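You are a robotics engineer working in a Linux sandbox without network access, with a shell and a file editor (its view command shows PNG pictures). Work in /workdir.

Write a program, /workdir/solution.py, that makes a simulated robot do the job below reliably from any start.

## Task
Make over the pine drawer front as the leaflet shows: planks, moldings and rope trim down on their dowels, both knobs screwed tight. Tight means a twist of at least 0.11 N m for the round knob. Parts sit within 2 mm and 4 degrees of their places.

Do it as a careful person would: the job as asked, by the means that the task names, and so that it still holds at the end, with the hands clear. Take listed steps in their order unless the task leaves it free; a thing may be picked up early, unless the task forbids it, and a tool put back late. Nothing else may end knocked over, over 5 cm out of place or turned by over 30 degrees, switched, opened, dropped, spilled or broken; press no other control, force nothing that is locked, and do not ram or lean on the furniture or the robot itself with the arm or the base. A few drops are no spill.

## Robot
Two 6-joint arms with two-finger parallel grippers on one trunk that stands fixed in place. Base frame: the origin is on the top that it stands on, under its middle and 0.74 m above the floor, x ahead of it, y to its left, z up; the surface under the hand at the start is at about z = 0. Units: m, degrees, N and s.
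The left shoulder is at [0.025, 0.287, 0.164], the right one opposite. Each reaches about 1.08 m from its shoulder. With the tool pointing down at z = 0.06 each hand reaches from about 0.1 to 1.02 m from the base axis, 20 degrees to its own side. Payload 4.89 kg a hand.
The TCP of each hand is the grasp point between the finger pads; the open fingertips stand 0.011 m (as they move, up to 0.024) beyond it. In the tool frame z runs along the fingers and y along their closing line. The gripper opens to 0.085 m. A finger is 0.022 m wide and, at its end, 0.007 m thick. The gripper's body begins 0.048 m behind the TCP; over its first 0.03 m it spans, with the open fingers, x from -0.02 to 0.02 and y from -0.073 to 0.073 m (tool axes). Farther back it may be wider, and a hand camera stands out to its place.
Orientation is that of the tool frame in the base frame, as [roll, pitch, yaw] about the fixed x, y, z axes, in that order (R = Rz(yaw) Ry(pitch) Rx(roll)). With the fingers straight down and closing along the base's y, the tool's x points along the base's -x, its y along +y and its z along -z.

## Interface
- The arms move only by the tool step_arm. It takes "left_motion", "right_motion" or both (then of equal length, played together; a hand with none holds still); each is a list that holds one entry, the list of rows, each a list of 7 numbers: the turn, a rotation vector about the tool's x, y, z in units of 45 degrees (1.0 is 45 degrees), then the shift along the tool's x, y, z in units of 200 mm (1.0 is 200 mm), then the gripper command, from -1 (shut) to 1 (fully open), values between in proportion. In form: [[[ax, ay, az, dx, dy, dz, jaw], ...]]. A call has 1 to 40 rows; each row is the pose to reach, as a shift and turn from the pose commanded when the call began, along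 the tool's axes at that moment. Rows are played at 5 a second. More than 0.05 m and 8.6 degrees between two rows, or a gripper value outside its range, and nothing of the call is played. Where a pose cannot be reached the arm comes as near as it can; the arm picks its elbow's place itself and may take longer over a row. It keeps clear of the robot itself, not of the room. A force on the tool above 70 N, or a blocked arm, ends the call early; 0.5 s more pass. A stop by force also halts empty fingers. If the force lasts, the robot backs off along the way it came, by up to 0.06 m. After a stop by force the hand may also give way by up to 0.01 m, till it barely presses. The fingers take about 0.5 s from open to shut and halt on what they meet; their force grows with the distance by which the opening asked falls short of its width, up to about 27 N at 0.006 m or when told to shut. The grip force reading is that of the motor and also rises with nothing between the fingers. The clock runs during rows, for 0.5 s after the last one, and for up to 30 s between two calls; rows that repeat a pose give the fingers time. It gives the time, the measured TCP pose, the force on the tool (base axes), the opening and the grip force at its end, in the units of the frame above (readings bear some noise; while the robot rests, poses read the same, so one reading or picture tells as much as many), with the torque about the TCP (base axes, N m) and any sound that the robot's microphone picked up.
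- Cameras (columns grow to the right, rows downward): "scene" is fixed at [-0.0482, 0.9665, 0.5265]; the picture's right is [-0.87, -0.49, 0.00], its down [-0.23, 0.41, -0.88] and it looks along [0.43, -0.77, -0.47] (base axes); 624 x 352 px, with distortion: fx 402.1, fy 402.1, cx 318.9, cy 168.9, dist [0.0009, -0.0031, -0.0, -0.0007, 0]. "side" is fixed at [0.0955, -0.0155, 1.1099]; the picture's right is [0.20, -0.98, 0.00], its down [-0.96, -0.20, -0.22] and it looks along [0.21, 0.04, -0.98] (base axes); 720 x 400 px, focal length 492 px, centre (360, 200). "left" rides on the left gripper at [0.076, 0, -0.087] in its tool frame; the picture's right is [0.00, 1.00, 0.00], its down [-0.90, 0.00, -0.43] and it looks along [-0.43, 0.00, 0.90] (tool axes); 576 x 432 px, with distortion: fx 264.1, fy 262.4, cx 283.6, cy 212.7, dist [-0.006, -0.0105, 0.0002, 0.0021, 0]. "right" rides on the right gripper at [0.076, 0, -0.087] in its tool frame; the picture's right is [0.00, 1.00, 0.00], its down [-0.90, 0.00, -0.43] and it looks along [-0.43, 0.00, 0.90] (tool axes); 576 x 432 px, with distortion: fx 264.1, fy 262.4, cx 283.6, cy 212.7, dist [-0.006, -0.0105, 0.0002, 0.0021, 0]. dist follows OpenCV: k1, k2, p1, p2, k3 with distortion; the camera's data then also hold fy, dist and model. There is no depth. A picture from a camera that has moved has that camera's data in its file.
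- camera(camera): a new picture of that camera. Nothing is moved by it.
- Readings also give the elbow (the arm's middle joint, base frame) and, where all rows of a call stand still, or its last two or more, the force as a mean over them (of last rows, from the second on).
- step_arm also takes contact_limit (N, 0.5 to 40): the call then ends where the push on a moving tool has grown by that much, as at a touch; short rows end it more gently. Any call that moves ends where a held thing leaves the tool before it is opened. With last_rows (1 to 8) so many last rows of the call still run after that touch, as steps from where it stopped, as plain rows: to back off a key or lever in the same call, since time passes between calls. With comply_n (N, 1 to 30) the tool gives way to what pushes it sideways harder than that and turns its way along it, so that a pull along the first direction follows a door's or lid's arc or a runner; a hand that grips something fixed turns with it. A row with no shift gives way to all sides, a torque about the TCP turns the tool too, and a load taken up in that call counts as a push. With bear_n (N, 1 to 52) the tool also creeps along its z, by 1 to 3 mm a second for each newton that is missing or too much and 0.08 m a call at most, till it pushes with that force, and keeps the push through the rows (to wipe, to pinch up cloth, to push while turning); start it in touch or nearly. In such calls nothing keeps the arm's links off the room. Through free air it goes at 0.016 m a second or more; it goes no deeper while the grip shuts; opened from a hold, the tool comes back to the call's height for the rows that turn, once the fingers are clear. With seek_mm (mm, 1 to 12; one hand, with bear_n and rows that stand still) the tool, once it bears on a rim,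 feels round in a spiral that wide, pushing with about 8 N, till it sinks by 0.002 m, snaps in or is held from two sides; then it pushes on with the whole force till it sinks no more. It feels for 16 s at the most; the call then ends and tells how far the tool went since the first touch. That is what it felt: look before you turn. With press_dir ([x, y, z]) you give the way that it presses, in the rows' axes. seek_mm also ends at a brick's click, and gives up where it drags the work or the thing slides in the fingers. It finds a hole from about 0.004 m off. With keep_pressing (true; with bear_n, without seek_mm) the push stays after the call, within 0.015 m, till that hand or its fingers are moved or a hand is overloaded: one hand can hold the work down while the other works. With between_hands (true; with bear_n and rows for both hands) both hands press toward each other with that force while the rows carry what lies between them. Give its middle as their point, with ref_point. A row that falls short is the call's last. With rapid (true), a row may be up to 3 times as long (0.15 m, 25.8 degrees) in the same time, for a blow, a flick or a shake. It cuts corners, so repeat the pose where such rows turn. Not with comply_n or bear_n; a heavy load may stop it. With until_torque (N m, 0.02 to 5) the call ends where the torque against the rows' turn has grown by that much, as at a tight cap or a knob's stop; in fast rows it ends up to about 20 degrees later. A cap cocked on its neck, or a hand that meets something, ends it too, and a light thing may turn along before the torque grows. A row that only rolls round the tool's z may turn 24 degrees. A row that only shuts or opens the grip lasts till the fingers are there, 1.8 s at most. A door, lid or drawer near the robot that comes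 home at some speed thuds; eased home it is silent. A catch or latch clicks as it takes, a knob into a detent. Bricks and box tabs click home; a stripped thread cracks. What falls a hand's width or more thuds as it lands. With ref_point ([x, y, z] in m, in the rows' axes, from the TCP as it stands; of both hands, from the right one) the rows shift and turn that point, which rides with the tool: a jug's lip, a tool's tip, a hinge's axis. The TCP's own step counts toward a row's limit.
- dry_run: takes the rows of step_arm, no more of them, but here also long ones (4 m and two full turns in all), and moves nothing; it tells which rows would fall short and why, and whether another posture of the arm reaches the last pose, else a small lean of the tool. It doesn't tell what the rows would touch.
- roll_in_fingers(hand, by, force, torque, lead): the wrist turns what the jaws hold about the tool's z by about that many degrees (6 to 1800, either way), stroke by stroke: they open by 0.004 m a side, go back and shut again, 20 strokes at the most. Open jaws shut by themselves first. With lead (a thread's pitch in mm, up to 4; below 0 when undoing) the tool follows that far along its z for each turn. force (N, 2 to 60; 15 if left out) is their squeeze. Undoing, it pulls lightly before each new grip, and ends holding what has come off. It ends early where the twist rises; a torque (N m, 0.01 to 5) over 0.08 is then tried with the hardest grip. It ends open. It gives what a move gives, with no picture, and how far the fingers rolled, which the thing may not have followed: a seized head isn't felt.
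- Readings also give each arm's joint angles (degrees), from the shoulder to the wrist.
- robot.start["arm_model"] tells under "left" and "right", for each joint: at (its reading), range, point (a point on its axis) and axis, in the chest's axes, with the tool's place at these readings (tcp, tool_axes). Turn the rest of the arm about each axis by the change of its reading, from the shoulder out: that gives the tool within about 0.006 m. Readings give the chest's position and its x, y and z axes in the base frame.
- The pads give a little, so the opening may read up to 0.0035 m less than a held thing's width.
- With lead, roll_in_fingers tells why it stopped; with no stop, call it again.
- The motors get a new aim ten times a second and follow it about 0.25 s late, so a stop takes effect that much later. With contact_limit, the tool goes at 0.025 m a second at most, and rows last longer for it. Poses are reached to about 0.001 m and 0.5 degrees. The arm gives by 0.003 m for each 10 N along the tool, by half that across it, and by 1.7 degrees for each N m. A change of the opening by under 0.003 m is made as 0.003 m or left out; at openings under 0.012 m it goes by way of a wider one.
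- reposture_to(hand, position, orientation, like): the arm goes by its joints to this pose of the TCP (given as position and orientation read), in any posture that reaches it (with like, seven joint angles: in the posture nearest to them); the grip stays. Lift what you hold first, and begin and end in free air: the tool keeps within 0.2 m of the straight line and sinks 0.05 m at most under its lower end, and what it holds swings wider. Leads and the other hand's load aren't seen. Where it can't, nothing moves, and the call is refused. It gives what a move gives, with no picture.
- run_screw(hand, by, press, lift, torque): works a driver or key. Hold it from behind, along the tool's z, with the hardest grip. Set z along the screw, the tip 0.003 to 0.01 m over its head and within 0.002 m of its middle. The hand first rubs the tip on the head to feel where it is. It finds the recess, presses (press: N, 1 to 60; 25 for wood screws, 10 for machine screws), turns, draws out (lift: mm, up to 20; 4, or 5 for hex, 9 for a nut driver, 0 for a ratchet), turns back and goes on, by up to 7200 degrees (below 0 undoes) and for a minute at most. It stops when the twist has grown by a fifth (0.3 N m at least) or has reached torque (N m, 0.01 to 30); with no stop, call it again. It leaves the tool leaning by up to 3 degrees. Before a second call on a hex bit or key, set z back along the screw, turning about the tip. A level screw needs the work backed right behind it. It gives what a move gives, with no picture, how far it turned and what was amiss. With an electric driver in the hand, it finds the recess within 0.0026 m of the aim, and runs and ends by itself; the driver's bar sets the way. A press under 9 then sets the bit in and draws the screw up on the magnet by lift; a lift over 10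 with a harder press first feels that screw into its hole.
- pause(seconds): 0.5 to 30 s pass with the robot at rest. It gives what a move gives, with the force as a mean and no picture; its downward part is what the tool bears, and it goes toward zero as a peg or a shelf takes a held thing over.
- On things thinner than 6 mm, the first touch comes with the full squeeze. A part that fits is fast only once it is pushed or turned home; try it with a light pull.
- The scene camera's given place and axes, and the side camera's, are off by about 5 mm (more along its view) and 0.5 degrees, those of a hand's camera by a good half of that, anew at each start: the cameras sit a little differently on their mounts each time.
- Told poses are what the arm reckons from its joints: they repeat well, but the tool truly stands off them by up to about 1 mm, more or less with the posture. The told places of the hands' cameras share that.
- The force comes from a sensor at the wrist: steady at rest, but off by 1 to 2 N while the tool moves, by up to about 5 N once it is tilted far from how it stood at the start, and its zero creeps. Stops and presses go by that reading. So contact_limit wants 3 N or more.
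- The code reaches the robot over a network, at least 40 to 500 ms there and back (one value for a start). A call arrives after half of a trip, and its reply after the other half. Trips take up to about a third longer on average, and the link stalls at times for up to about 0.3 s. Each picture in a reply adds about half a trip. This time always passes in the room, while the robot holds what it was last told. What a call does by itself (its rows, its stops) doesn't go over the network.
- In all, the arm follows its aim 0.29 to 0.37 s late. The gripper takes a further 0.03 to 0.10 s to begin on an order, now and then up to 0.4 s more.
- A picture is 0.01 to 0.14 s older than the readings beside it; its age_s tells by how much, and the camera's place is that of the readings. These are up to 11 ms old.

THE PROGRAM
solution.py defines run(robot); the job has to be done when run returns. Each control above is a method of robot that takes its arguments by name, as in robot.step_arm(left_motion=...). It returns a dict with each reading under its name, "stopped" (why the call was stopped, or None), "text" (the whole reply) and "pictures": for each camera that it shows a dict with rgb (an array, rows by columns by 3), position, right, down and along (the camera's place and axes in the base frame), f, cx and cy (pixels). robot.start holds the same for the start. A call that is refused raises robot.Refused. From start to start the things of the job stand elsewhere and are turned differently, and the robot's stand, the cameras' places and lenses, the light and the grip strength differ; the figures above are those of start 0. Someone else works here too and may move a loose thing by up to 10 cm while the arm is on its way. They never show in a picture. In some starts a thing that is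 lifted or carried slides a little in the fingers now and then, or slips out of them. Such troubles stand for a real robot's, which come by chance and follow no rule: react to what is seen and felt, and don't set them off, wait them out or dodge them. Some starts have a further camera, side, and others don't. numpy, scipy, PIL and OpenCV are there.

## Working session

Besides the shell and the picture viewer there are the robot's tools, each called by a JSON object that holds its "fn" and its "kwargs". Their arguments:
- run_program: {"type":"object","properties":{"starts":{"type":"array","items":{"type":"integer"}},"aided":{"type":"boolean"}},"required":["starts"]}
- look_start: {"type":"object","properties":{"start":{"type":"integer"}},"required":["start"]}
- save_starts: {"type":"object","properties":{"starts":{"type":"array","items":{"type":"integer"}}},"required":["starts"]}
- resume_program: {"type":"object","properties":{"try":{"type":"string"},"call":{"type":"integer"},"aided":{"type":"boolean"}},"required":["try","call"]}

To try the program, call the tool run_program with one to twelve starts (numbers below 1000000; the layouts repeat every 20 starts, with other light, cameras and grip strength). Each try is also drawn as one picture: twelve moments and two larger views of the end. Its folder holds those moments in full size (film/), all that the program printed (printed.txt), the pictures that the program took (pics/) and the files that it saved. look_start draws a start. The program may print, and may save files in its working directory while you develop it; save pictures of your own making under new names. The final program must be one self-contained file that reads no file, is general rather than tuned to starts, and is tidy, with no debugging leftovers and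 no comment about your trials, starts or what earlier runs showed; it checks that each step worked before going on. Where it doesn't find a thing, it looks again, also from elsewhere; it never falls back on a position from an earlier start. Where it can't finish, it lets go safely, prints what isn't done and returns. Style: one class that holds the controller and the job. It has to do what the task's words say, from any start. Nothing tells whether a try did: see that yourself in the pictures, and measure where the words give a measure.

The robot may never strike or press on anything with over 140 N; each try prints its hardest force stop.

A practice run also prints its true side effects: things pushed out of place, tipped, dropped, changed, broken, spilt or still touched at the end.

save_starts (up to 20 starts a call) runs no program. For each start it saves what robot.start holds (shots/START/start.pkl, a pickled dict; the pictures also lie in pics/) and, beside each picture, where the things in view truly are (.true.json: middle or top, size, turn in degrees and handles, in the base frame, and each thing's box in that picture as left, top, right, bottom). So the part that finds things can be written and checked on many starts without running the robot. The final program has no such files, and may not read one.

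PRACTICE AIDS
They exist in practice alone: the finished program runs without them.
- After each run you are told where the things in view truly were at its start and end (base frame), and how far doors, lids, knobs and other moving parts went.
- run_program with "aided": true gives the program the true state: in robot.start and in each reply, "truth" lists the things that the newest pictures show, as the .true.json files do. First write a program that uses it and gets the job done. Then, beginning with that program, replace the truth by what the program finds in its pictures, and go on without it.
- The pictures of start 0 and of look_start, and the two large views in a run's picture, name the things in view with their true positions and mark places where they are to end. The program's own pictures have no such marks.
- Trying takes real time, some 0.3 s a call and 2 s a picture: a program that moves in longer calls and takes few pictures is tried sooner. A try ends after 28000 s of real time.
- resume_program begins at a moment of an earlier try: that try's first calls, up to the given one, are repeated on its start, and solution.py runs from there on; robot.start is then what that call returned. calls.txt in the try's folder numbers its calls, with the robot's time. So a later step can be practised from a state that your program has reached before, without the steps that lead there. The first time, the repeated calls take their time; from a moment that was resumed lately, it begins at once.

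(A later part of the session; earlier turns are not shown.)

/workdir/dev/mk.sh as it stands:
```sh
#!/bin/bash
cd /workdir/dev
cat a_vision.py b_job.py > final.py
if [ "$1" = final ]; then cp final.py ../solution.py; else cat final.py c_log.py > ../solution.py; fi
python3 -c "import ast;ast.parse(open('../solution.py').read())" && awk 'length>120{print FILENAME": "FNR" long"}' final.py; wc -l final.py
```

```bash
cd /workdir/dev; sed -n 420,683p a_vision.py
```

```text
        frame = matrix(shifted(guess, *change[:6]))
        seen = [(view, observe(view, frame, bodies, pins, hiders, reach)) for view in views]
        weights, labels = np.vstack([rows for _, rows in seen])[:, 7:].T
        if np.count_nonzero(weights) < 10:
            return SimpleNamespace(pose=np.array(guess), change=np.zeros(6), doubt=spread[:6], share=0.0, ends=0.0,
                                   pins=0, seen=seen)

        def residuals(values):
            trial = matrix(shifted(guess, *values[:6]))
            return np.concatenate([misses(view, trial, rows) for view, rows in seen]) - values[6] * (labels != 2)
        change, doubt = robust_solve(residuals, change, spread, weights, [2 * reach, reach, reach / 2, reach / 2])
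    close = (np.abs(residuals(change)) < 1.8) & (weights > 0)

    def share(among):
        return close[among].sum() / max(among.sum(), 1)
    return SimpleNamespace(pose=shifted(guess, *change[:6]), change=change[:6], doubt=doubt[:6], bias=change[6],
                           share=share(labels != 2), ends=min(share(labels == -1), share(labels == 1)),
                           pins=int(close[labels == 2].reshape(-1, 2).all(1).sum()), seen=seen)


ALL_PINS = [pin for place in PLACES if place.kind.span for pin in pins_of(place)]


def fit_bare_front(views, guess):
    """Pose of the bare drawer front in each of these pictures, whichever way round it lies."""
    both = [[fit_pose([view], shifted(guess, yaw=turn), FRONT.bodies, (0.01, 0.01, 0.006, 0.5, 0.5, 3),
                      (16, 8, 4, 2), ALL_PINS) for view in views] for turn in (0, 180)]
    return max(both, key=lambda fits: sum(fit.pins for fit in fits))


def fit_mount(fits, told):
    """How a hand's camera sits on its mount, from several views of the bare drawer front.

    Gives the mount, the drawer front's pose, and the share of what was seen that fits in the worst view.
    """
    seen = [fit.seen[0] for fit in fits]
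    front = np.r_[fits[0].pose[:2], BOARD_TOP, 0, 0, fits[0].pose[5]]

    def residuals(values):
        for view, _ in seen:
            view.camera = view.tool @ told @ matrix(values[:6])
        return [misses(view, matrix(shifted(front, *values[6:])), rows) for view, rows in seen]
    spread = [0.003, 0.003, 0.006, 0.3, 0.3, 0.3, 0.02, 0.02, 0.001, 0.1, 0.1, 5]
    weights = 0.05 * np.concatenate([rows[:, 7] for _, rows in seen])
    values, _ = robust_solve(lambda trial: np.concatenate(residuals(trial)), np.zeros(12), spread, weights,
                             [30, 15, 8, 4, 2, 1.5, 1.5, 1.5])
    worst = min(np.sum(np.abs(error) < 1.2) / max(len(error), 1) for error in residuals(values))
    return told @ matrix(values[:6]), shifted(front, *values[6:8], yaw=values[11]), worst


# ---------------------------------------------------------------- the chart of the work board

CELL = 0.002
CLEARLY = 0.55   # a footprint with this score is more than a chance likeness
GRID = np.stack(np.meshgrid(np.arange(0.04, 0.72, CELL), np.arange(-0.60, 0.72, CELL), indexing='ij'), -1)


def tints_in(view, known=(), trust=0.0):
    """How likely each pixel shows each tint; at most trust where a known (tint, body) accounts for it."""
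    red, green, blue = np.moveaxis(np.log(cv2.GaussianBlur(view.image, (0, 0), 0.8) + 3), -1, 0)
    misfit = np.dstack([np.min([((red - blue - warm) / 0.13) ** 2 + ((green - (red + blue) / 2 - lush) / 0.022) ** 2
                                for warm, lush in samples], 0) for samples in TINTS.values()])
    odds = np.exp((misfit.min(2, keepdims=True) - misfit) / 2)
    odds /= odds.sum(2, keepdims=True)
    for tint, layer in zip(TINTS, np.moveaxis(odds, -1, 0)):
        explained = cover(view, [body for its_tint, body in known if its_tint == tint], 2)
        layer[explained] = np.minimum(layer[explained], trust)
        if tint == 'pine' and known:   # in the light off the board, a plank's side looks like pine
            odds[~explained, list(TINTS).index('plank')] += layer[~explained]
    return odds


def blend(views, images, points, normal=(0, 0, 1)):
    """What the views' images show on a sheet of points, mostly from those that face it squarely; 0 if none does."""
    total, weights = 0, 0
    for view, image in zip(views, images):
        pixels = project(view, points)
        rays = view.camera[:3, 3] - points
        weight = in_sight(view.gripper, pixels) * np.maximum(rays @ normal / np.linalg.norm(rays, axis=-1), 0) ** 40
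        total, weights = total + weight[..., None] * sample(image, pixels), weights + weight
    return total / np.maximum(weights, 1e-20)[..., None]


def chart(views, height, known=()):
    """For each tint, how likely each cell of the grid shows it at this height."""
    points = np.dstack([GRID, np.full(GRID.shape[:2], height)])
    layers = blend(views, [tints_in(view, known, 0.25) for view in views], points).astype(np.float32)
    return dict(zip(TINTS, np.moveaxis(layers, -1, 0)))


def find_board(views):
    """The work board's rectangle, with a mask of the big things round it (leaflet, walls), or None."""
    tints = chart(views, BOARD_TOP)
    green = cv2.morphologyEx((tints['board'] > 0.7).astype(np.uint8), cv2.MORPH_OPEN, np.ones((7, 7)))
    if green.sum() < 5000:
        return None
    (x, y), (length, width), yaw = cv2.minAreaRect(GRID[green > 0].astype(np.float32))
    pose = np.array([x, y, BOARD_TOP, 0, 0, yaw])
    beyond = gap(pose, length, width, GRID)
    other = ((tints['board'] + tints['plank'] + tints['grey'] > 0.5) & (beyond > 0.008)).astype(np.uint8)
    _, labels, stats, _ = cv2.connectedComponentsWithStats(cv2.morphologyEx(other, cv2.MORPH_OPEN, np.ones((3, 3))))
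    big = (stats[:, cv2.CC_STAT_AREA] * CELL ** 2 > 0.016)[labels] & (labels > 0)
    return SimpleNamespace(pose=pose, length=length, width=width,
                           foreign=cv2.dilate(big.astype(np.uint8), np.ones((5, 5))).astype(bool) | (beyond > 0.16))


def find_footprints(layers, length, width, count):
    """Up to count level rectangles (score, pose) with much of a layer under them and little round them.

    layers holds a layer for each height that the rectangles may lie at.
    """
    half = int((math.hypot(length, width) / 2 + 0.02) / CELL)
    offsets = np.stack(np.mgrid[-half:half + 1, -half:half + 1], -1) * CELL
    scores, heights, yaws = np.zeros((3, *GRID.shape[:2]))
    for yaw in np.arange(0, 180 if length > width else 1, 0.5 / length):
        pose = np.array([0, 0, 0, 0, 0, yaw])
        distance = gap(pose, length, width, offsets)
        band = (distance > 0.004) & (distance < 0.012)
        ends = band & (gap(pose, 1.0, width, offsets) < 0)
        kernel = np.float32((distance < 0) / np.sum(distance < 0) - 0.5 * band / band.sum() - 0.25 * ends / ends.sum())
        for height, layer in layers.items():
            score = cv2.filter2D(np.float32(layer), -1, kernel, borderType=cv2.BORDER_CONSTANT)
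            yaws[score > scores], heights[score > scores] = yaw, height
            scores = np.maximum(scores, score)
    found = []
    while len(found) < count and scores.max() > 0.15:
        cell = np.unravel_index(np.argmax(scores), scores.shape)
        pose = np.r_[GRID[cell], heights[cell], 0, 0, yaws[cell]]
        found.append((scores[cell], pose))
        scores[(gap(pose, 1.9 * length, 1.7 * width, GRID) < 0) & (np.abs(wrap(yaws - pose[5], 180)) < 20)] = 0
    return found


def free_spots(bare, board, kind, near):
    """Level poses for a thing of this kind, the best first: with bare board round it, and close to near."""
    clearance = CELL * cv2.distanceTransform(np.uint8(bare), cv2.DIST_L2, 5)
    clearance[gap(board.pose, board.length, board.width, GRID) > 0] = -1
    shape = np.ones((round(0.95 * kind.length / CELL), round((kind.width + 0.03) / CELL)), np.uint8)
    room = [np.minimum(cv2.erode(clearance, each), 0.012) + 0.05 * cv2.blur(np.float32(bare), each.shape[::-1])
            for each in (shape, shape.T)]
    scores = room - 0.015 * np.linalg.norm(GRID - near[:2], axis=2)
    for turn, row, col in zip(*np.unravel_index(np.argsort(-scores, None), scores.shape)):
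        yield np.array([*GRID[row, col], BOARD_TOP, 0, 0, 90 * turn])


# ---------------------------------------------------------------- telling what a part is and how it lies

def ripple_on(views, pose, kind):
    """Small light and dark spots along the middle of a bar's top, and how far along it each column lies."""
    along, across = np.arange(-0.145, 0.145, 0.001), np.arange(-0.004, 0.0041, 0.001)
    sheet = np.dstack([*np.meshgrid(along, across), np.full((len(across), len(along)), kind.height - 0.0005)])
    frame = matrix(pose)
    shade = blend(views, [view.image for view in views], carry(frame, sheet), frame[:3, 2]).sum(2)
    seen = cv2.erode(np.uint8(shade > 0), np.ones((9, 27)))
    shade = np.log(shade + 10)
    return seen * (cv2.GaussianBlur(shade, (0, 0), 1.0) - cv2.blur(shade, (25, 1))), along


def holes_on(views, pose, kind):
    """How clearly a bar's top shows holes where this kind has them (1: just so)."""
    ripple, along = ripple_on(views, pose, kind)
    return np.mean([np.abs(ripple[:, np.abs(along - x) < 0.007]).max() for x in (-kind.span, kind.span)]) / 0.3


def twist_on(views, pose, kind):
    """How clearly a bar's top shows the rope's twist (1: just so)."""
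    ripple, along = ripple_on(views, pose, kind)
    waves = np.hypot(*[cv2.blur(ripple * wave(2 * np.pi * along / TWIST), (43, 1)) for wave in (np.cos, np.sin)])
    return np.median(waves, 1).max() / 0.012


def name_of(views, pose, names):
    """Which kind of its family an upright bar is."""
    mark = twist_on if names[0] == 'rope trim' else holes_on
    return names[0] if len(names) == 1 or mark(views, pose, KINDS[names[0]]) > 1 else names[1]


def rolled(pose, kind, angle):
    """The pose of a bar rolled about its middle; half a turn keeps a mitred bar's long edge where it is."""
    turn = [0, 180, 0] if angle == 180 else [angle, 0, 0]
    return backed(compose(middle_of(kind, pose), [0, 0, 0, *turn]), -kind.height / 2)


def by_holes(views, pose, kind):
    """The pose, or the one with the same outline, that has its underside where holes show, or else down."""
    def likelihood(each):
        holes = holes_on(views, rolled(each, kind, 180), kind) * (kind is not KINDS['drilled plank'])
        return holes + 1.2 * matrix(each)[2, 2]
    return max(pose, rolled(pose, kind, 180), key=likelihood)


def search_pose(views, guess, kind, known, ground):
    """The pose near the guess, turned any way, whose silhouettes hold the most of the kind's tint.

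    Gives by how many pixels that outweighs the rest (0 if not by far), and the pose. Pixels too dark to have a
    tint don't count.
    """
    layers = []
    for view in views:
        brightness = cv2.blur(view.image.sum(2), (3, 3))
        lit = np.clip(brightness / np.median(brightness[~view.gripper]) / 0.2 - 0.8, 0, 1)
        layers.append((tints_in(view, known, 0.45)[..., list(TINTS).index(kind.tint)] - 0.47) * lit * ~view.gripper)

    def pose_at(values):
        pose = backed(shifted(guess, *values), -kind.height / 2)
        return shifted(pose, z=ground + values[2] - np.vstack(bodies_at(kind, pose))[:, 2].min())

    def within(values):
        bodies = bodies_at(kind, pose_at(values))
        return np.concatenate([layer[cover(view, bodies)] for view, layer in zip(views, layers)])
    roll, pitch, yaw = (180, 18, 8) if kind.span else (1, 180, 90)
    bounds = [(-0.01 - kind.length / 5, 0.01 + kind.length / 5), (-0.02, 0.02), (-0.001, 0.05),
              (-roll, roll), (-pitch, pitch), (-yaw, yaw)]
    best = min((differential_evolution(lambda values: -within(values).sum(), bounds, popsize=7, maxiter=70, tol=0.002,
                                       seed=seed, polish=False) for seed in range(2)), key=lambda result: result.fun)
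    pixels = within(best.x)
    return -best.fun * (-pixels[pixels < -0.03].sum() < 0.4 * pixels[pixels > 0].sum()), pose_at(best.x)


def fit_askew(views, guess, kind):
    """Refines a bar's pose by its edges, which tell its roll better than its silhouettes do."""
    middle, bodies = middle_of(kind, guess), [body - [0, 0, kind.height / 2] for body in kind.bodies]
    fits = [fit_pose(views, np.r_[middle[:3], roll, middle[4:]], bodies, (0.004, 0.004, 0.004, 10, 2, 2),
                     (8, 5, 3, 2, 2)) for roll in (middle[3], 90 * round(middle[3] / 90))]
    fit = max(fits, key=lambda each: each.share + each.ends)
    return backed(fit.pose, -kind.height / 2) if fit.share > 0.7 and fit.ends > 0.6 else guess


def fit_flat(views, guess, kind, height=BOARD_TOP):
    """The pose of a part that stands upright at this height near the guess, or None."""
    spread = (0.02, 0.02, 0, 0, 0, 5 * bool(kind.span))
    fits = [fit_pose(views, np.r_[guess[:2], height, 0, 0, guess[5] + turn], kind.bodies, spread, (14, 8, 4, 2, 2))
            for turn in (0, 180)[:1 + kind.mitred]]
    fit = max(fits, key=lambda each: each.share + each.ends)
    return fit.pose if fit.share > 0.7 and fit.ends > 0.4 else None


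def identify(views, guess, names, known, ground):
    """The part of this family near the guess: its name, kind and pose, and whether it lies flat on the board.

    A bar also gets the pose that it has otherwise, if it proves to be a quarter turn off.
    """
    name = name_of(views, guess, names)
    pose = flat = fit_flat(views, guess, KINDS[name]) if guess[2] == ground else None
    if pose is None:
        tried = [name] if KINDS[name].tint == 'plank' else names
        score, pose, name = max(((*search_pose(views, guess, KINDS[each], known, ground), each) for each in tried),
                                key=lambda found: found[0])
        if score < 300:
            return None
        if KINDS[name].span:
            pose = fit_askew(views, pose, KINDS[name])
        if KINDS[name].tint == 'plank':
            name = name_of(views, by_holes(views, pose, KINDS['drilled plank']), names)
        could_be_upright = name == 'rope trim' or abs(matrix(pose)[2, 2]) > 0.9   # a rope is alike on all sides
        if could_be_upright and ground and middle_of(KINDS[name], pose)[2] < ground + KINDS[name].height / 2 + 0.008:
            flat = fit_flat(views, middle_of(KINDS[name], pose), KINDS[name])
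        pose = pose if flat is None else flat
    kind = KINDS[name]
    if kind.span:
        pose = by_holes(views, pose, kind)
    lies_flat = flat is not None and matrix(pose)[2, 2] > 0.9
    return SimpleNamespace(name=name, kind=kind, pose=pose, flat=lies_flat,
                           otherwise=by_holes(views, rolled(pose, kind, 90), kind) if kind.span else pose)
```

```bash
cd /workdir/dev; ./mk.sh final; cp final.py final_v7.py; cp a_vision.py a_vision_v7.py; cp b_job.py b_job_v7.py; cmp final.py ../solution.py && grep -nE "truth|open\(|pickle|import " ../solution.py; python3 -m pyflakes ../solution.py 2>&1 | head
```

```text
1384 final.py
11:import math
12:from types import SimpleNamespace
14:import cv2
15:import numpy as np
16:from scipy.optimize import differential_evolution
17:from scipy.spatial.transform import Rotation
python3.13: No module named pyflakes
```

{"fn": "run_program", "kwargs": {"starts": [130,131,132,133,134,135,136,137,138,139]}}

```text
start 130: the program ran to its end; ended at 1321 s after 544 calls; force stops 0; side effects: none; picture: runs/051_start130/film.png
truly, at the start (base frame, m): pine drawer front middle [0.272, 0.076, 0.028], turned -90.0 degrees; long molding middle [0.403, 0.076, 0.018], turned -90.0 degrees; long molding middle [0.456, 0.076, 0.018], turned 90.0 degrees; short molding middle [0.267, -0.144, 0.018], turned -180.0 degrees; short molding middle [0.267, -0.199, 0.018], turned 0.0 degrees; drilled plank middle [0.325, 0.371, 0.015], turned 0.0 degrees; dark plank middle [0.325, 0.304, 0.015], turned 0.0 degrees; dark plank middle [0.325, 0.438, 0.015], turned 0.0 degrees; rope trim middle [0.337, -0.269, 0.017], turned 0.0 degrees; round knob middle [0.402, -0.144, 0.026], turned -90.0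 degrees; round knob middle [0.417, -0.202, 0.026], turned 129.0 degrees; drawer front leaflet middle [0.633, 0.101, 0.133], turned -90.0 degrees; drawer front work board middle [0.337, 0.076, 0.005], turned -90.0 degrees
truly, at the end (base frame, m): pine drawer front middle [0.27, 0.074, 0.028], turned -90.0 degrees; long molding middle [0.214, 0.074, 0.036], turned -90.0 degrees; long molding middle [0.342, 0.073, 0.036], turned 90.0 degrees; short molding middle [0.277, -0.086, 0.036], turned 0.0 degrees; short molding middle [0.278, 0.233, 0.036], turned -180.0 degrees; drilled plank middle [0.278, 0.074, 0.033], turned -90.0 degrees; dark plank middle [0.313, 0.074, 0.033], turned -90.0 degrees; dark plank middle [0.243, 0.074, 0.033], turned -90.0 degrees; rope trim middle [0.194, 0.073, 0.035], turned 90.0 degrees; round knob middle [0.278, 0.159, 0.056], turned -18.0 degrees; round knob middle [0.278, -0.011, 0.056], turned 158.0 degrees
dark plank: the dark plank has moved
The drawer front is made over.

start 131: the program ran to its end; ended at 1342 s after 511 calls; force stops 0; side effects: none; picture: runs/051_start131/film.png
truly, at the start (base frame, m): pine drawer front middle [0.314, 0.071, 0.028], turned -91.0 degrees; long molding middle [0.445, 0.069, 0.018], turned -91.0 degrees; long molding middle [0.499, 0.069, 0.018], turned 89.0 degrees; short molding middle [0.307, -0.149, 0.018], turned 179.0 degrees; short molding middle [0.307, -0.205, 0.018], turned -1.0 degrees; drilled plank middle [0.37, 0.365, 0.015], turned -1.0 degrees; dark plank middle [0.369, 0.298, 0.015], turned -1.0 degrees; dark plank middle [0.371, 0.432, 0.015], turned -1.0 degrees; rope trim middle [0.376, -0.275, 0.017], turned -1.0 degrees; round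 knob middle [0.451, -0.152, 0.026], turned -1.0 degrees; round knob middle [0.442, -0.213, 0.026], turned -91.0 degrees; drawer front leaflet middle [0.68, 0.102, 0.133], turned -89.0 degrees; drawer front work board middle [0.379, 0.07, 0.005], turned -91.0 degrees
truly, at the end (base frame, m): pine drawer front middle [0.311, 0.069, 0.028], turned -91.0 degrees; long molding middle [0.255, 0.07, 0.036], turned -91.0 degrees; long molding middle [0.383, 0.068, 0.036], turned 89.0 degrees; short molding middle [0.321, 0.228, 0.036], turned 179.0 degrees; short molding middle [0.316, -0.09, 0.036], turned -1.0 degrees; drilled plank middle [0.319, 0.069, 0.033], turned -91.0 degrees; dark plank middle [0.354, 0.069, 0.033], turned -91.0 degrees; dark plank middle [0.284, 0.069, 0.033], turned -91.0 degrees; rope trim middle [0.236, 0.07, 0.035], turned 89.0 degrees; round knob middle [0.32, 0.154, 0.056], turned -52.0 degrees; round knob middle [0.318, -0.016, 0.056], turned -50.0 degrees
dark plank: the dark plank has moved
The drawer front is made over.

start 132: the program ran to its end; ended at 1120 s after 506 calls; force stops 0; side effects: none; picture: runs/051_start132/film.png
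truly, at the start (base frame, m): pine drawer front middle [0.266, 0.069, 0.028], turned -89.0 degrees; long molding middle [0.397, 0.071, 0.018], turned -89.0 degrees; long molding middle [0.45, 0.071, 0.018], turned 91.0 degrees; short molding middle [0.264, -0.151, 0.018], turned -179.0 degrees; short molding middle [0.265, -0.206, 0.018], turned 1.0 degrees; drilled plank middle [0.315, 0.365, 0.015], turned 1.0 degrees; dark plank middle [0.316, 0.298, 0.015], turned 1.0 degrees; dark plank middle [0.314, 0.432, 0.015], turned 1.0 degrees; rope trim middle [0.336, -0.275, 0.017], turned 1.0 degrees; round knob middle [0.399, -0.149, 0.026], turned -89.0 degrees; round knob middle [0.413, -0.218, 0.026], turned 51.0 degrees; drawer front leaflet middle [0.632, 0.076, 0.133], turned -90.0 degrees
truly, at the end (base frame, m): pine drawer front middle [0.264, 0.067, 0.028], turned -90.0 degrees; long molding middle [0.208, 0.066, 0.036], turned -90.0 degrees; long molding middle [0.336, 0.067, 0.036], turned 90.0 degrees; short molding middle [0.273, -0.093, 0.036], turned 0.0 degrees; short molding middle [0.271, 0.226, 0.036], turned -180.0 degrees; drilled plank middle [0.272, 0.066, 0.033], turned -90.0 degrees; dark plank middle [0.237, 0.067, 0.033], turned -90.0 degrees; dark plank middle [0.307, 0.066, 0.033], turned -90.0 degrees; rope trim middle [0.188, 0.066, 0.035], turned 90.0 degrees; round knob middle [0.272, 0.152, 0.056], turned -140.0 degrees; round knob middle [0.272, -0.018, 0.056], turned 19.0 degrees
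knob: the drawer front is not where it was
The drawer front is made over.

start 133: the program ran to its end; ended at 1716 s after 769 calls; force stops 0; side effects: none; picture: runs/051_start133/film.png
truly, at the start (base frame, m): pine drawer front middle [0.254, 0.02, 0.028], turned -90.0 degrees; long molding middle [0.384, 0.02, 0.018], turned -90.0 degrees; long molding middle [0.438, 0.021, 0.018], turned 90.0 degrees; short molding middle [0.249, -0.2, 0.018], turned -180.0 degrees; short molding middle [0.249, -0.255, 0.018], turned 0.0 degrees; drilled plank middle [0.306, 0.315, 0.015], turned 0.0 degrees; dark plank middle [0.306, 0.248, 0.015], turned 0.0 degrees; dark plank middle [0.306, 0.382, 0.015], turned 0.0 degrees; rope trim middle [0.319, -0.325, 0.017], turned 0.0 degrees; round knob middle [0.384, -0.2, 0.026], turned -90.0 degrees; round knob middle [0.384, -0.262, 0.026], turned -90.0 degrees; drawer front leaflet middle [0.632, -0.068, 0.133], turned -90.0 degrees; drawer front work board middle [0.319, 0.02, 0.005], turned -90.0 degrees
truly, at the end (base frame, m): pine drawer front middle [0.251, 0.018, 0.028], turned -90.0 degrees; long molding middle [0.323, 0.018, 0.036], turned 90.0 degrees; long molding middle [0.195, 0.017, 0.036], turned -90.0 degrees; short molding middle [0.259, -0.142, 0.036], turned 0.0 degrees; short molding middle [0.259, 0.177, 0.036], turned -180.0 degrees; drilled plank middle [0.259, 0.018, 0.033], turned -90.0 degrees; dark plank middle [0.224, 0.018, 0.033], turned 90.0 degrees; dark plank middle [0.295, 0.018, 0.033], turned -90.0 degrees; rope trim middle [0.176, 0.018, 0.035], turned 90.0 degrees; round knob middle [0.259, 0.103, 0.056], turned -67.0 degrees; round knob middle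 [0.259, -0.067, 0.056], turned -83.0 degrees
dark plank: stopped in row 18 (left hand): the held thing left the tool; the commanded pose is now the measured one
dark plank: the dark plank lay askew and is laid flat first
dark plank: stopped in row 5 (right hand): the held thing left the tool; the commanded pose is now the measured one
dark plank: the dark plank lay askew and is laid flat first
knob: stopped in row 5 (right hand): the held thing left the tool; the commanded pose is now the measured one
The drawer front is made over.

start 134: the program ran to its end; ended at 1299 s after 512 calls; force stops 0; side effects: none; picture: runs/051_start134/film.png
truly, at the start (base frame, m): pine drawer front middle [0.298, 0.076, 0.028], turned -90.0 degrees; long molding middle [0.429, 0.075, 0.018], turned -90.0 degrees; long molding middle [0.482, 0.075, 0.018], turned 90.0 degrees; short molding middle [0.292, -0.144, 0.018], turned 180.0 degrees; short molding middle [0.292, -0.199, 0.018], turned 0.0 degrees; drilled plank middle [0.353, 0.371, 0.015], turned 0.0 degrees; dark plank middle [0.352, 0.304, 0.015], turned 0.0 degrees; dark plank middle [0.353, 0.438, 0.015], turned 0.0 degrees; rope trim middle [0.361, -0.269, 0.017], turned 0.0 degrees; round knob middle [0.427, -0.145, 0.026], turned -90.0 degrees; round knob middle [0.418, -0.224, 0.026], turned 89.0 degrees; drawer front leaflet middle [0.667, 0.046, 0.133], turned -86.0 degrees; drawer front work board middle [0.363, 0.076, 0.005], turned -90.0 degrees
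truly, at the end (base frame, m): pine drawer front middle [0.296, 0.074, 0.028], turned -90.0 degrees; long molding middle [0.368, 0.074, 0.036], turned 90.0 degrees; long molding middle [0.24, 0.074, 0.036], turned -90.0 degrees; short molding middle [0.305, 0.233, 0.036], turned 180.0 degrees; short molding middle [0.303, -0.085, 0.036], turned 0.0 degrees; drilled plank middle [0.303, 0.074, 0.033], turned -90.0 degrees; dark plank middle [0.339, 0.074, 0.033], turned -90.0 degrees; dark plank middle [0.269, 0.074, 0.033], turned -90.0 degrees; rope trim middle [0.22, 0.075, 0.035], turned 90.0 degrees; round knob middle [0.304, 0.159, 0.056], turned 8.0 degrees; round knob middle [0.303, -0.011, 0.056], turned 66.0 degrees
The drawer front is made over.

start 135: the program ran to its end; ended at 1167 s after 510 calls; force stops 0; side effects: none; picture: runs/051_start135/film.png
truly, at the start (base frame, m): pine drawer front middle [0.315, 0.073, 0.028], turned -91.0 degrees; long molding middle [0.446, 0.07, 0.018], turned -91.0 degrees; long molding middle [0.499, 0.07, 0.018], turned 89.0 degrees; short molding middle [0.306, -0.147, 0.018], turned 179.0 degrees; short molding middle [0.287, -0.198, 0.018], turned -170.0 degrees; drilled plank middle [0.373, 0.367, 0.015], turned -1.0 degrees; dark plank middle [0.372, 0.3, 0.015], turned -1.0 degrees; dark plank middle [0.374, 0.434, 0.015], turned -1.0 degrees; rope trim middle [0.374, -0.273, 0.017], turned -1.0 degrees; round knob middle [0.441, -0.149, 0.026], turned -91.0 degrees; round knob middle [0.44, -0.211, 0.026], turned -91.0 degrees; drawer front leaflet middle [0.682, 0.076, 0.133], turned -90.0 degrees; drawer front work board middle [0.38, 0.072, 0.005], turned -91.0 degrees
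truly, at the end (base frame, m): pine drawer front middle [0.313, 0.071, 0.028], turned -91.0 degrees; long molding middle [0.386, 0.07, 0.036], turned 89.0 degrees; long molding middle [0.257, 0.073, 0.036], turned -91.0 degrees; short molding middle [0.317, -0.088, 0.036], turned -1.0 degrees; short molding middle [0.326, 0.23, 0.036], turned 179.0 degrees; drilled plank middle [0.322, 0.071, 0.033], turned -92.0 degrees; dark plank middle [0.357, 0.07, 0.033], turned -91.0 degrees; dark plank middle [0.287, 0.072, 0.033], turned -91.0 degrees; rope trim middle [0.238, 0.073, 0.035], turned 88.0 degrees; round knob middle [0.324, 0.156, 0.056], turned -7.0 degrees; round knob middle [0.319, -0.014, 0.056], turned -80.0 degrees
The drawer front is made over.

start 136: the program ran to its end; ended at 1348 s after 553 calls; force stops 0; side effects: none; picture: runs/051_start136/film.png
truly, at the start (base frame, m): pine drawer front middle [0.277, 0.025, 0.028], turned -90.0 degrees; long molding middle [0.407, 0.024, 0.018], turned -90.0 degrees; long molding middle [0.461, 0.024, 0.018], turned 90.0 degrees; short molding middle [0.271, -0.195, 0.018], turned 180.0 degrees; short molding middle [0.27, -0.25, 0.018], turned 0.0 degrees; drilled plank middle [0.331, 0.32, 0.015], turned 0.0 degrees; dark plank middle [0.331, 0.253, 0.015], turned 0.0 degrees; dark plank middle [0.327, 0.458, 0.015], turned 10.0 degrees; rope trim middle [0.34, -0.32, 0.017], turned 0.0 degrees; round knob middle [0.406, -0.196, 0.026], turned -90.0 degrees; round knob middle [0.405, -0.258, 0.026], turned -90.0 degrees; drawer front leaflet middle [0.632, 0.026, 0.133], turned -90.0 degrees; drawer front work board middle [0.342, 0.025, 0.005], turned -90.0 degrees
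truly, at the end (base frame, m): pine drawer front middle [0.274, 0.023, 0.028], turned -91.0 degrees; long molding middle [0.346, 0.022, 0.036], turned 89.0 degrees; long molding middle [0.217, 0.024, 0.036], turned -91.0 degrees; short molding middle [0.279, -0.136, 0.036], turned -1.0 degrees; short molding middle [0.284, 0.182, 0.036], turned 179.0 degrees; drilled plank middle [0.281, 0.023, 0.033], turned -91.0 degrees; dark plank middle [0.246, 0.023, 0.033], turned -91.0 degrees; dark plank middle [0.317, 0.023, 0.033], turned -91.0 degrees; rope trim middle [0.198, 0.024, 0.035], turned 89.0 degrees; round knob middle [0.283, 0.108, 0.056], turned -130.0 degrees; round knob middle [0.28, -0.062, 0.056], turned -74.0 degrees
long molding: the long molding has moved
The drawer front is made over.

start 137: the program ran to its end; ended at 1222 s after 516 calls; force stops 0; side effects: none; picture: runs/051_start137/film.png
truly, at the start (base frame, m): pine drawer front middle [0.322, 0.076, 0.028], turned -90.0 degrees; long molding middle [0.453, 0.076, 0.018], turned -90.0 degrees; long molding middle [0.507, 0.091, 0.018], turned 85.0 degrees; short molding middle [0.317, -0.144, 0.018], turned -180.0 degrees; short molding middle [0.317, -0.199, 0.018], turned 0.0 degrees; drilled plank middle [0.375, 0.371, 0.015], turned 0.0 degrees; dark plank middle [0.375, 0.304, 0.015], turned 0.0 degrees; dark plank middle [0.375, 0.438, 0.015], turned 0.0 degrees; rope trim middle [0.387, -0.269, 0.017], turned 0.0 degrees; round knob middle [0.452, -0.144, 0.026], turned -90.0 degrees; round knob middle [0.452, -0.206, 0.026], turned -90.0 degrees; drawer front leaflet middle [0.679, 0.108, 0.133], turned -92.0 degrees; drawer front work board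 middle [0.387, 0.076, 0.005], turned -90.0 degrees
truly, at the end (base frame, m): pine drawer front middle [0.32, 0.074, 0.028], turned -90.0 degrees; long molding middle [0.392, 0.074, 0.036], turned 90.0 degrees; long molding middle [0.264, 0.074, 0.036], turned -90.0 degrees; short molding middle [0.327, -0.085, 0.036], turned 0.0 degrees; short molding middle [0.328, 0.233, 0.036], turned 180.0 degrees; drilled plank middle [0.328, 0.074, 0.033], turned -90.0 degrees; dark plank middle [0.363, 0.074, 0.033], turned -90.0 degrees; dark plank middle [0.293, 0.074, 0.033], turned -90.0 degrees; rope trim middle [0.244, 0.074, 0.035], turned 90.0 degrees; round knob middle [0.328, 0.159, 0.056], turned 7.0 degrees; round knob middle [0.328, -0.011, 0.056], turned -77.0 degrees
The drawer front is made over.

start 138: the program ran to its end; ended at 1204 s after 521 calls; force stops 0; side effects: none; picture: runs/051_start138/film.png
truly, at the start (base frame, m): pine drawer front middle [0.296, -0.025, 0.028], turned -90.0 degrees; long molding middle [0.427, -0.024, 0.018], turned -90.0 degrees; long molding middle [0.48, -0.024, 0.018], turned 90.0 degrees; short molding middle [0.293, -0.245, 0.018], turned -180.0 degrees; short molding middle [0.294, -0.301, 0.018], turned 0.0 degrees; drilled plank middle [0.347, 0.27, 0.015], turned 0.0 degrees; dark plank middle [0.347, 0.203, 0.015], turned 0.0 degrees; dark plank middle [0.346, 0.337, 0.015], turned 0.0 degrees; rope trim middle [0.364, -0.37, 0.017], turned 0.0 degrees; round knob middle [0.428, -0.244, 0.026], turned -90.0 degrees; round knob middle [0.429, -0.306, 0.026], turned -90.0 degrees; drawer front leaflet middle [0.673, -0.008, 0.133], turned -93.0 degrees; drawer front work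 board middle [0.361, -0.025, 0.005], turned -90.0 degrees
truly, at the end (base frame, m): pine drawer front middle [0.292, -0.028, 0.028], turned -90.0 degrees; long molding middle [0.365, -0.027, 0.036], turned 90.0 degrees; long molding middle [0.236, -0.028, 0.036], turned -90.0 degrees; short molding middle [0.3, -0.187, 0.036], turned 0.0 degrees; short molding middle [0.3, 0.131, 0.036], turned -180.0 degrees; drilled plank middle [0.3, -0.028, 0.033], turned -90.0 degrees; dark plank middle [0.265, -0.028, 0.033], turned -90.0 degrees; dark plank middle [0.336, -0.028, 0.033], turned -90.0 degrees; rope trim middle [0.217, -0.028, 0.035], turned 90.0 degrees; round knob middle [0.301, -0.113, 0.056], turned -119.0 degrees; round knob middle [0.3, 0.057, 0.056], turned -72.0 degrees
The drawer front is made over.

start 139: the program ran to its end; ended at 1302 s after 513 calls; force stops 0; side effects: none; picture: runs/051_start139/film.png
truly, at the start (base frame, m): pine drawer front middle [0.306, 0.071, 0.028], turned -88.0 degrees; long molding middle [0.437, 0.075, 0.018], turned -88.0 degrees; long molding middle [0.49, 0.076, 0.018], turned 92.0 degrees; short molding middle [0.307, -0.149, 0.018], turned -178.0 degrees; short molding middle [0.309, -0.204, 0.018], turned 2.0 degrees; drilled plank middle [0.351, 0.367, 0.015], turned 2.0 degrees; dark plank middle [0.353, 0.3, 0.015], turned 2.0 degrees; dark plank middle [0.349, 0.434, 0.015], turned 2.0 degrees; rope trim middle [0.381, -0.272, 0.017], turned 2.0 degrees; round knob middle [0.442, -0.145, 0.026], turned -88.0 degrees; round knob middle [0.444, -0.207, 0.026], turned -88.0 degrees; drawer front leaflet middle [0.678, 0.163, 0.133], turned -88.0 degrees; drawer front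 work board middle [0.371, 0.073, 0.005], turned -88.0 degrees
truly, at the end (base frame, m): pine drawer front middle [0.304, 0.07, 0.028], turned -89.0 degrees; long molding middle [0.377, 0.071, 0.036], turned 91.0 degrees; long molding middle [0.248, 0.068, 0.036], turned -89.0 degrees; short molding middle [0.309, 0.229, 0.036], turned -178.0 degrees; short molding middle [0.316, -0.089, 0.036], turned 1.0 degrees; drilled plank middle [0.313, 0.07, 0.033], turned -89.0 degrees; dark plank middle [0.348, 0.071, 0.033], turned -88.0 degrees; dark plank middle [0.277, 0.069, 0.033], turned -89.0 degrees; rope trim middle [0.229, 0.068, 0.035], turned 91.0 degrees; round knob middle [0.31, 0.155, 0.056], turned -8.0 degrees; round knob middle [0.315, -0.015, 0.056], turned -63.0 degrees
The drawer front is made over.
```

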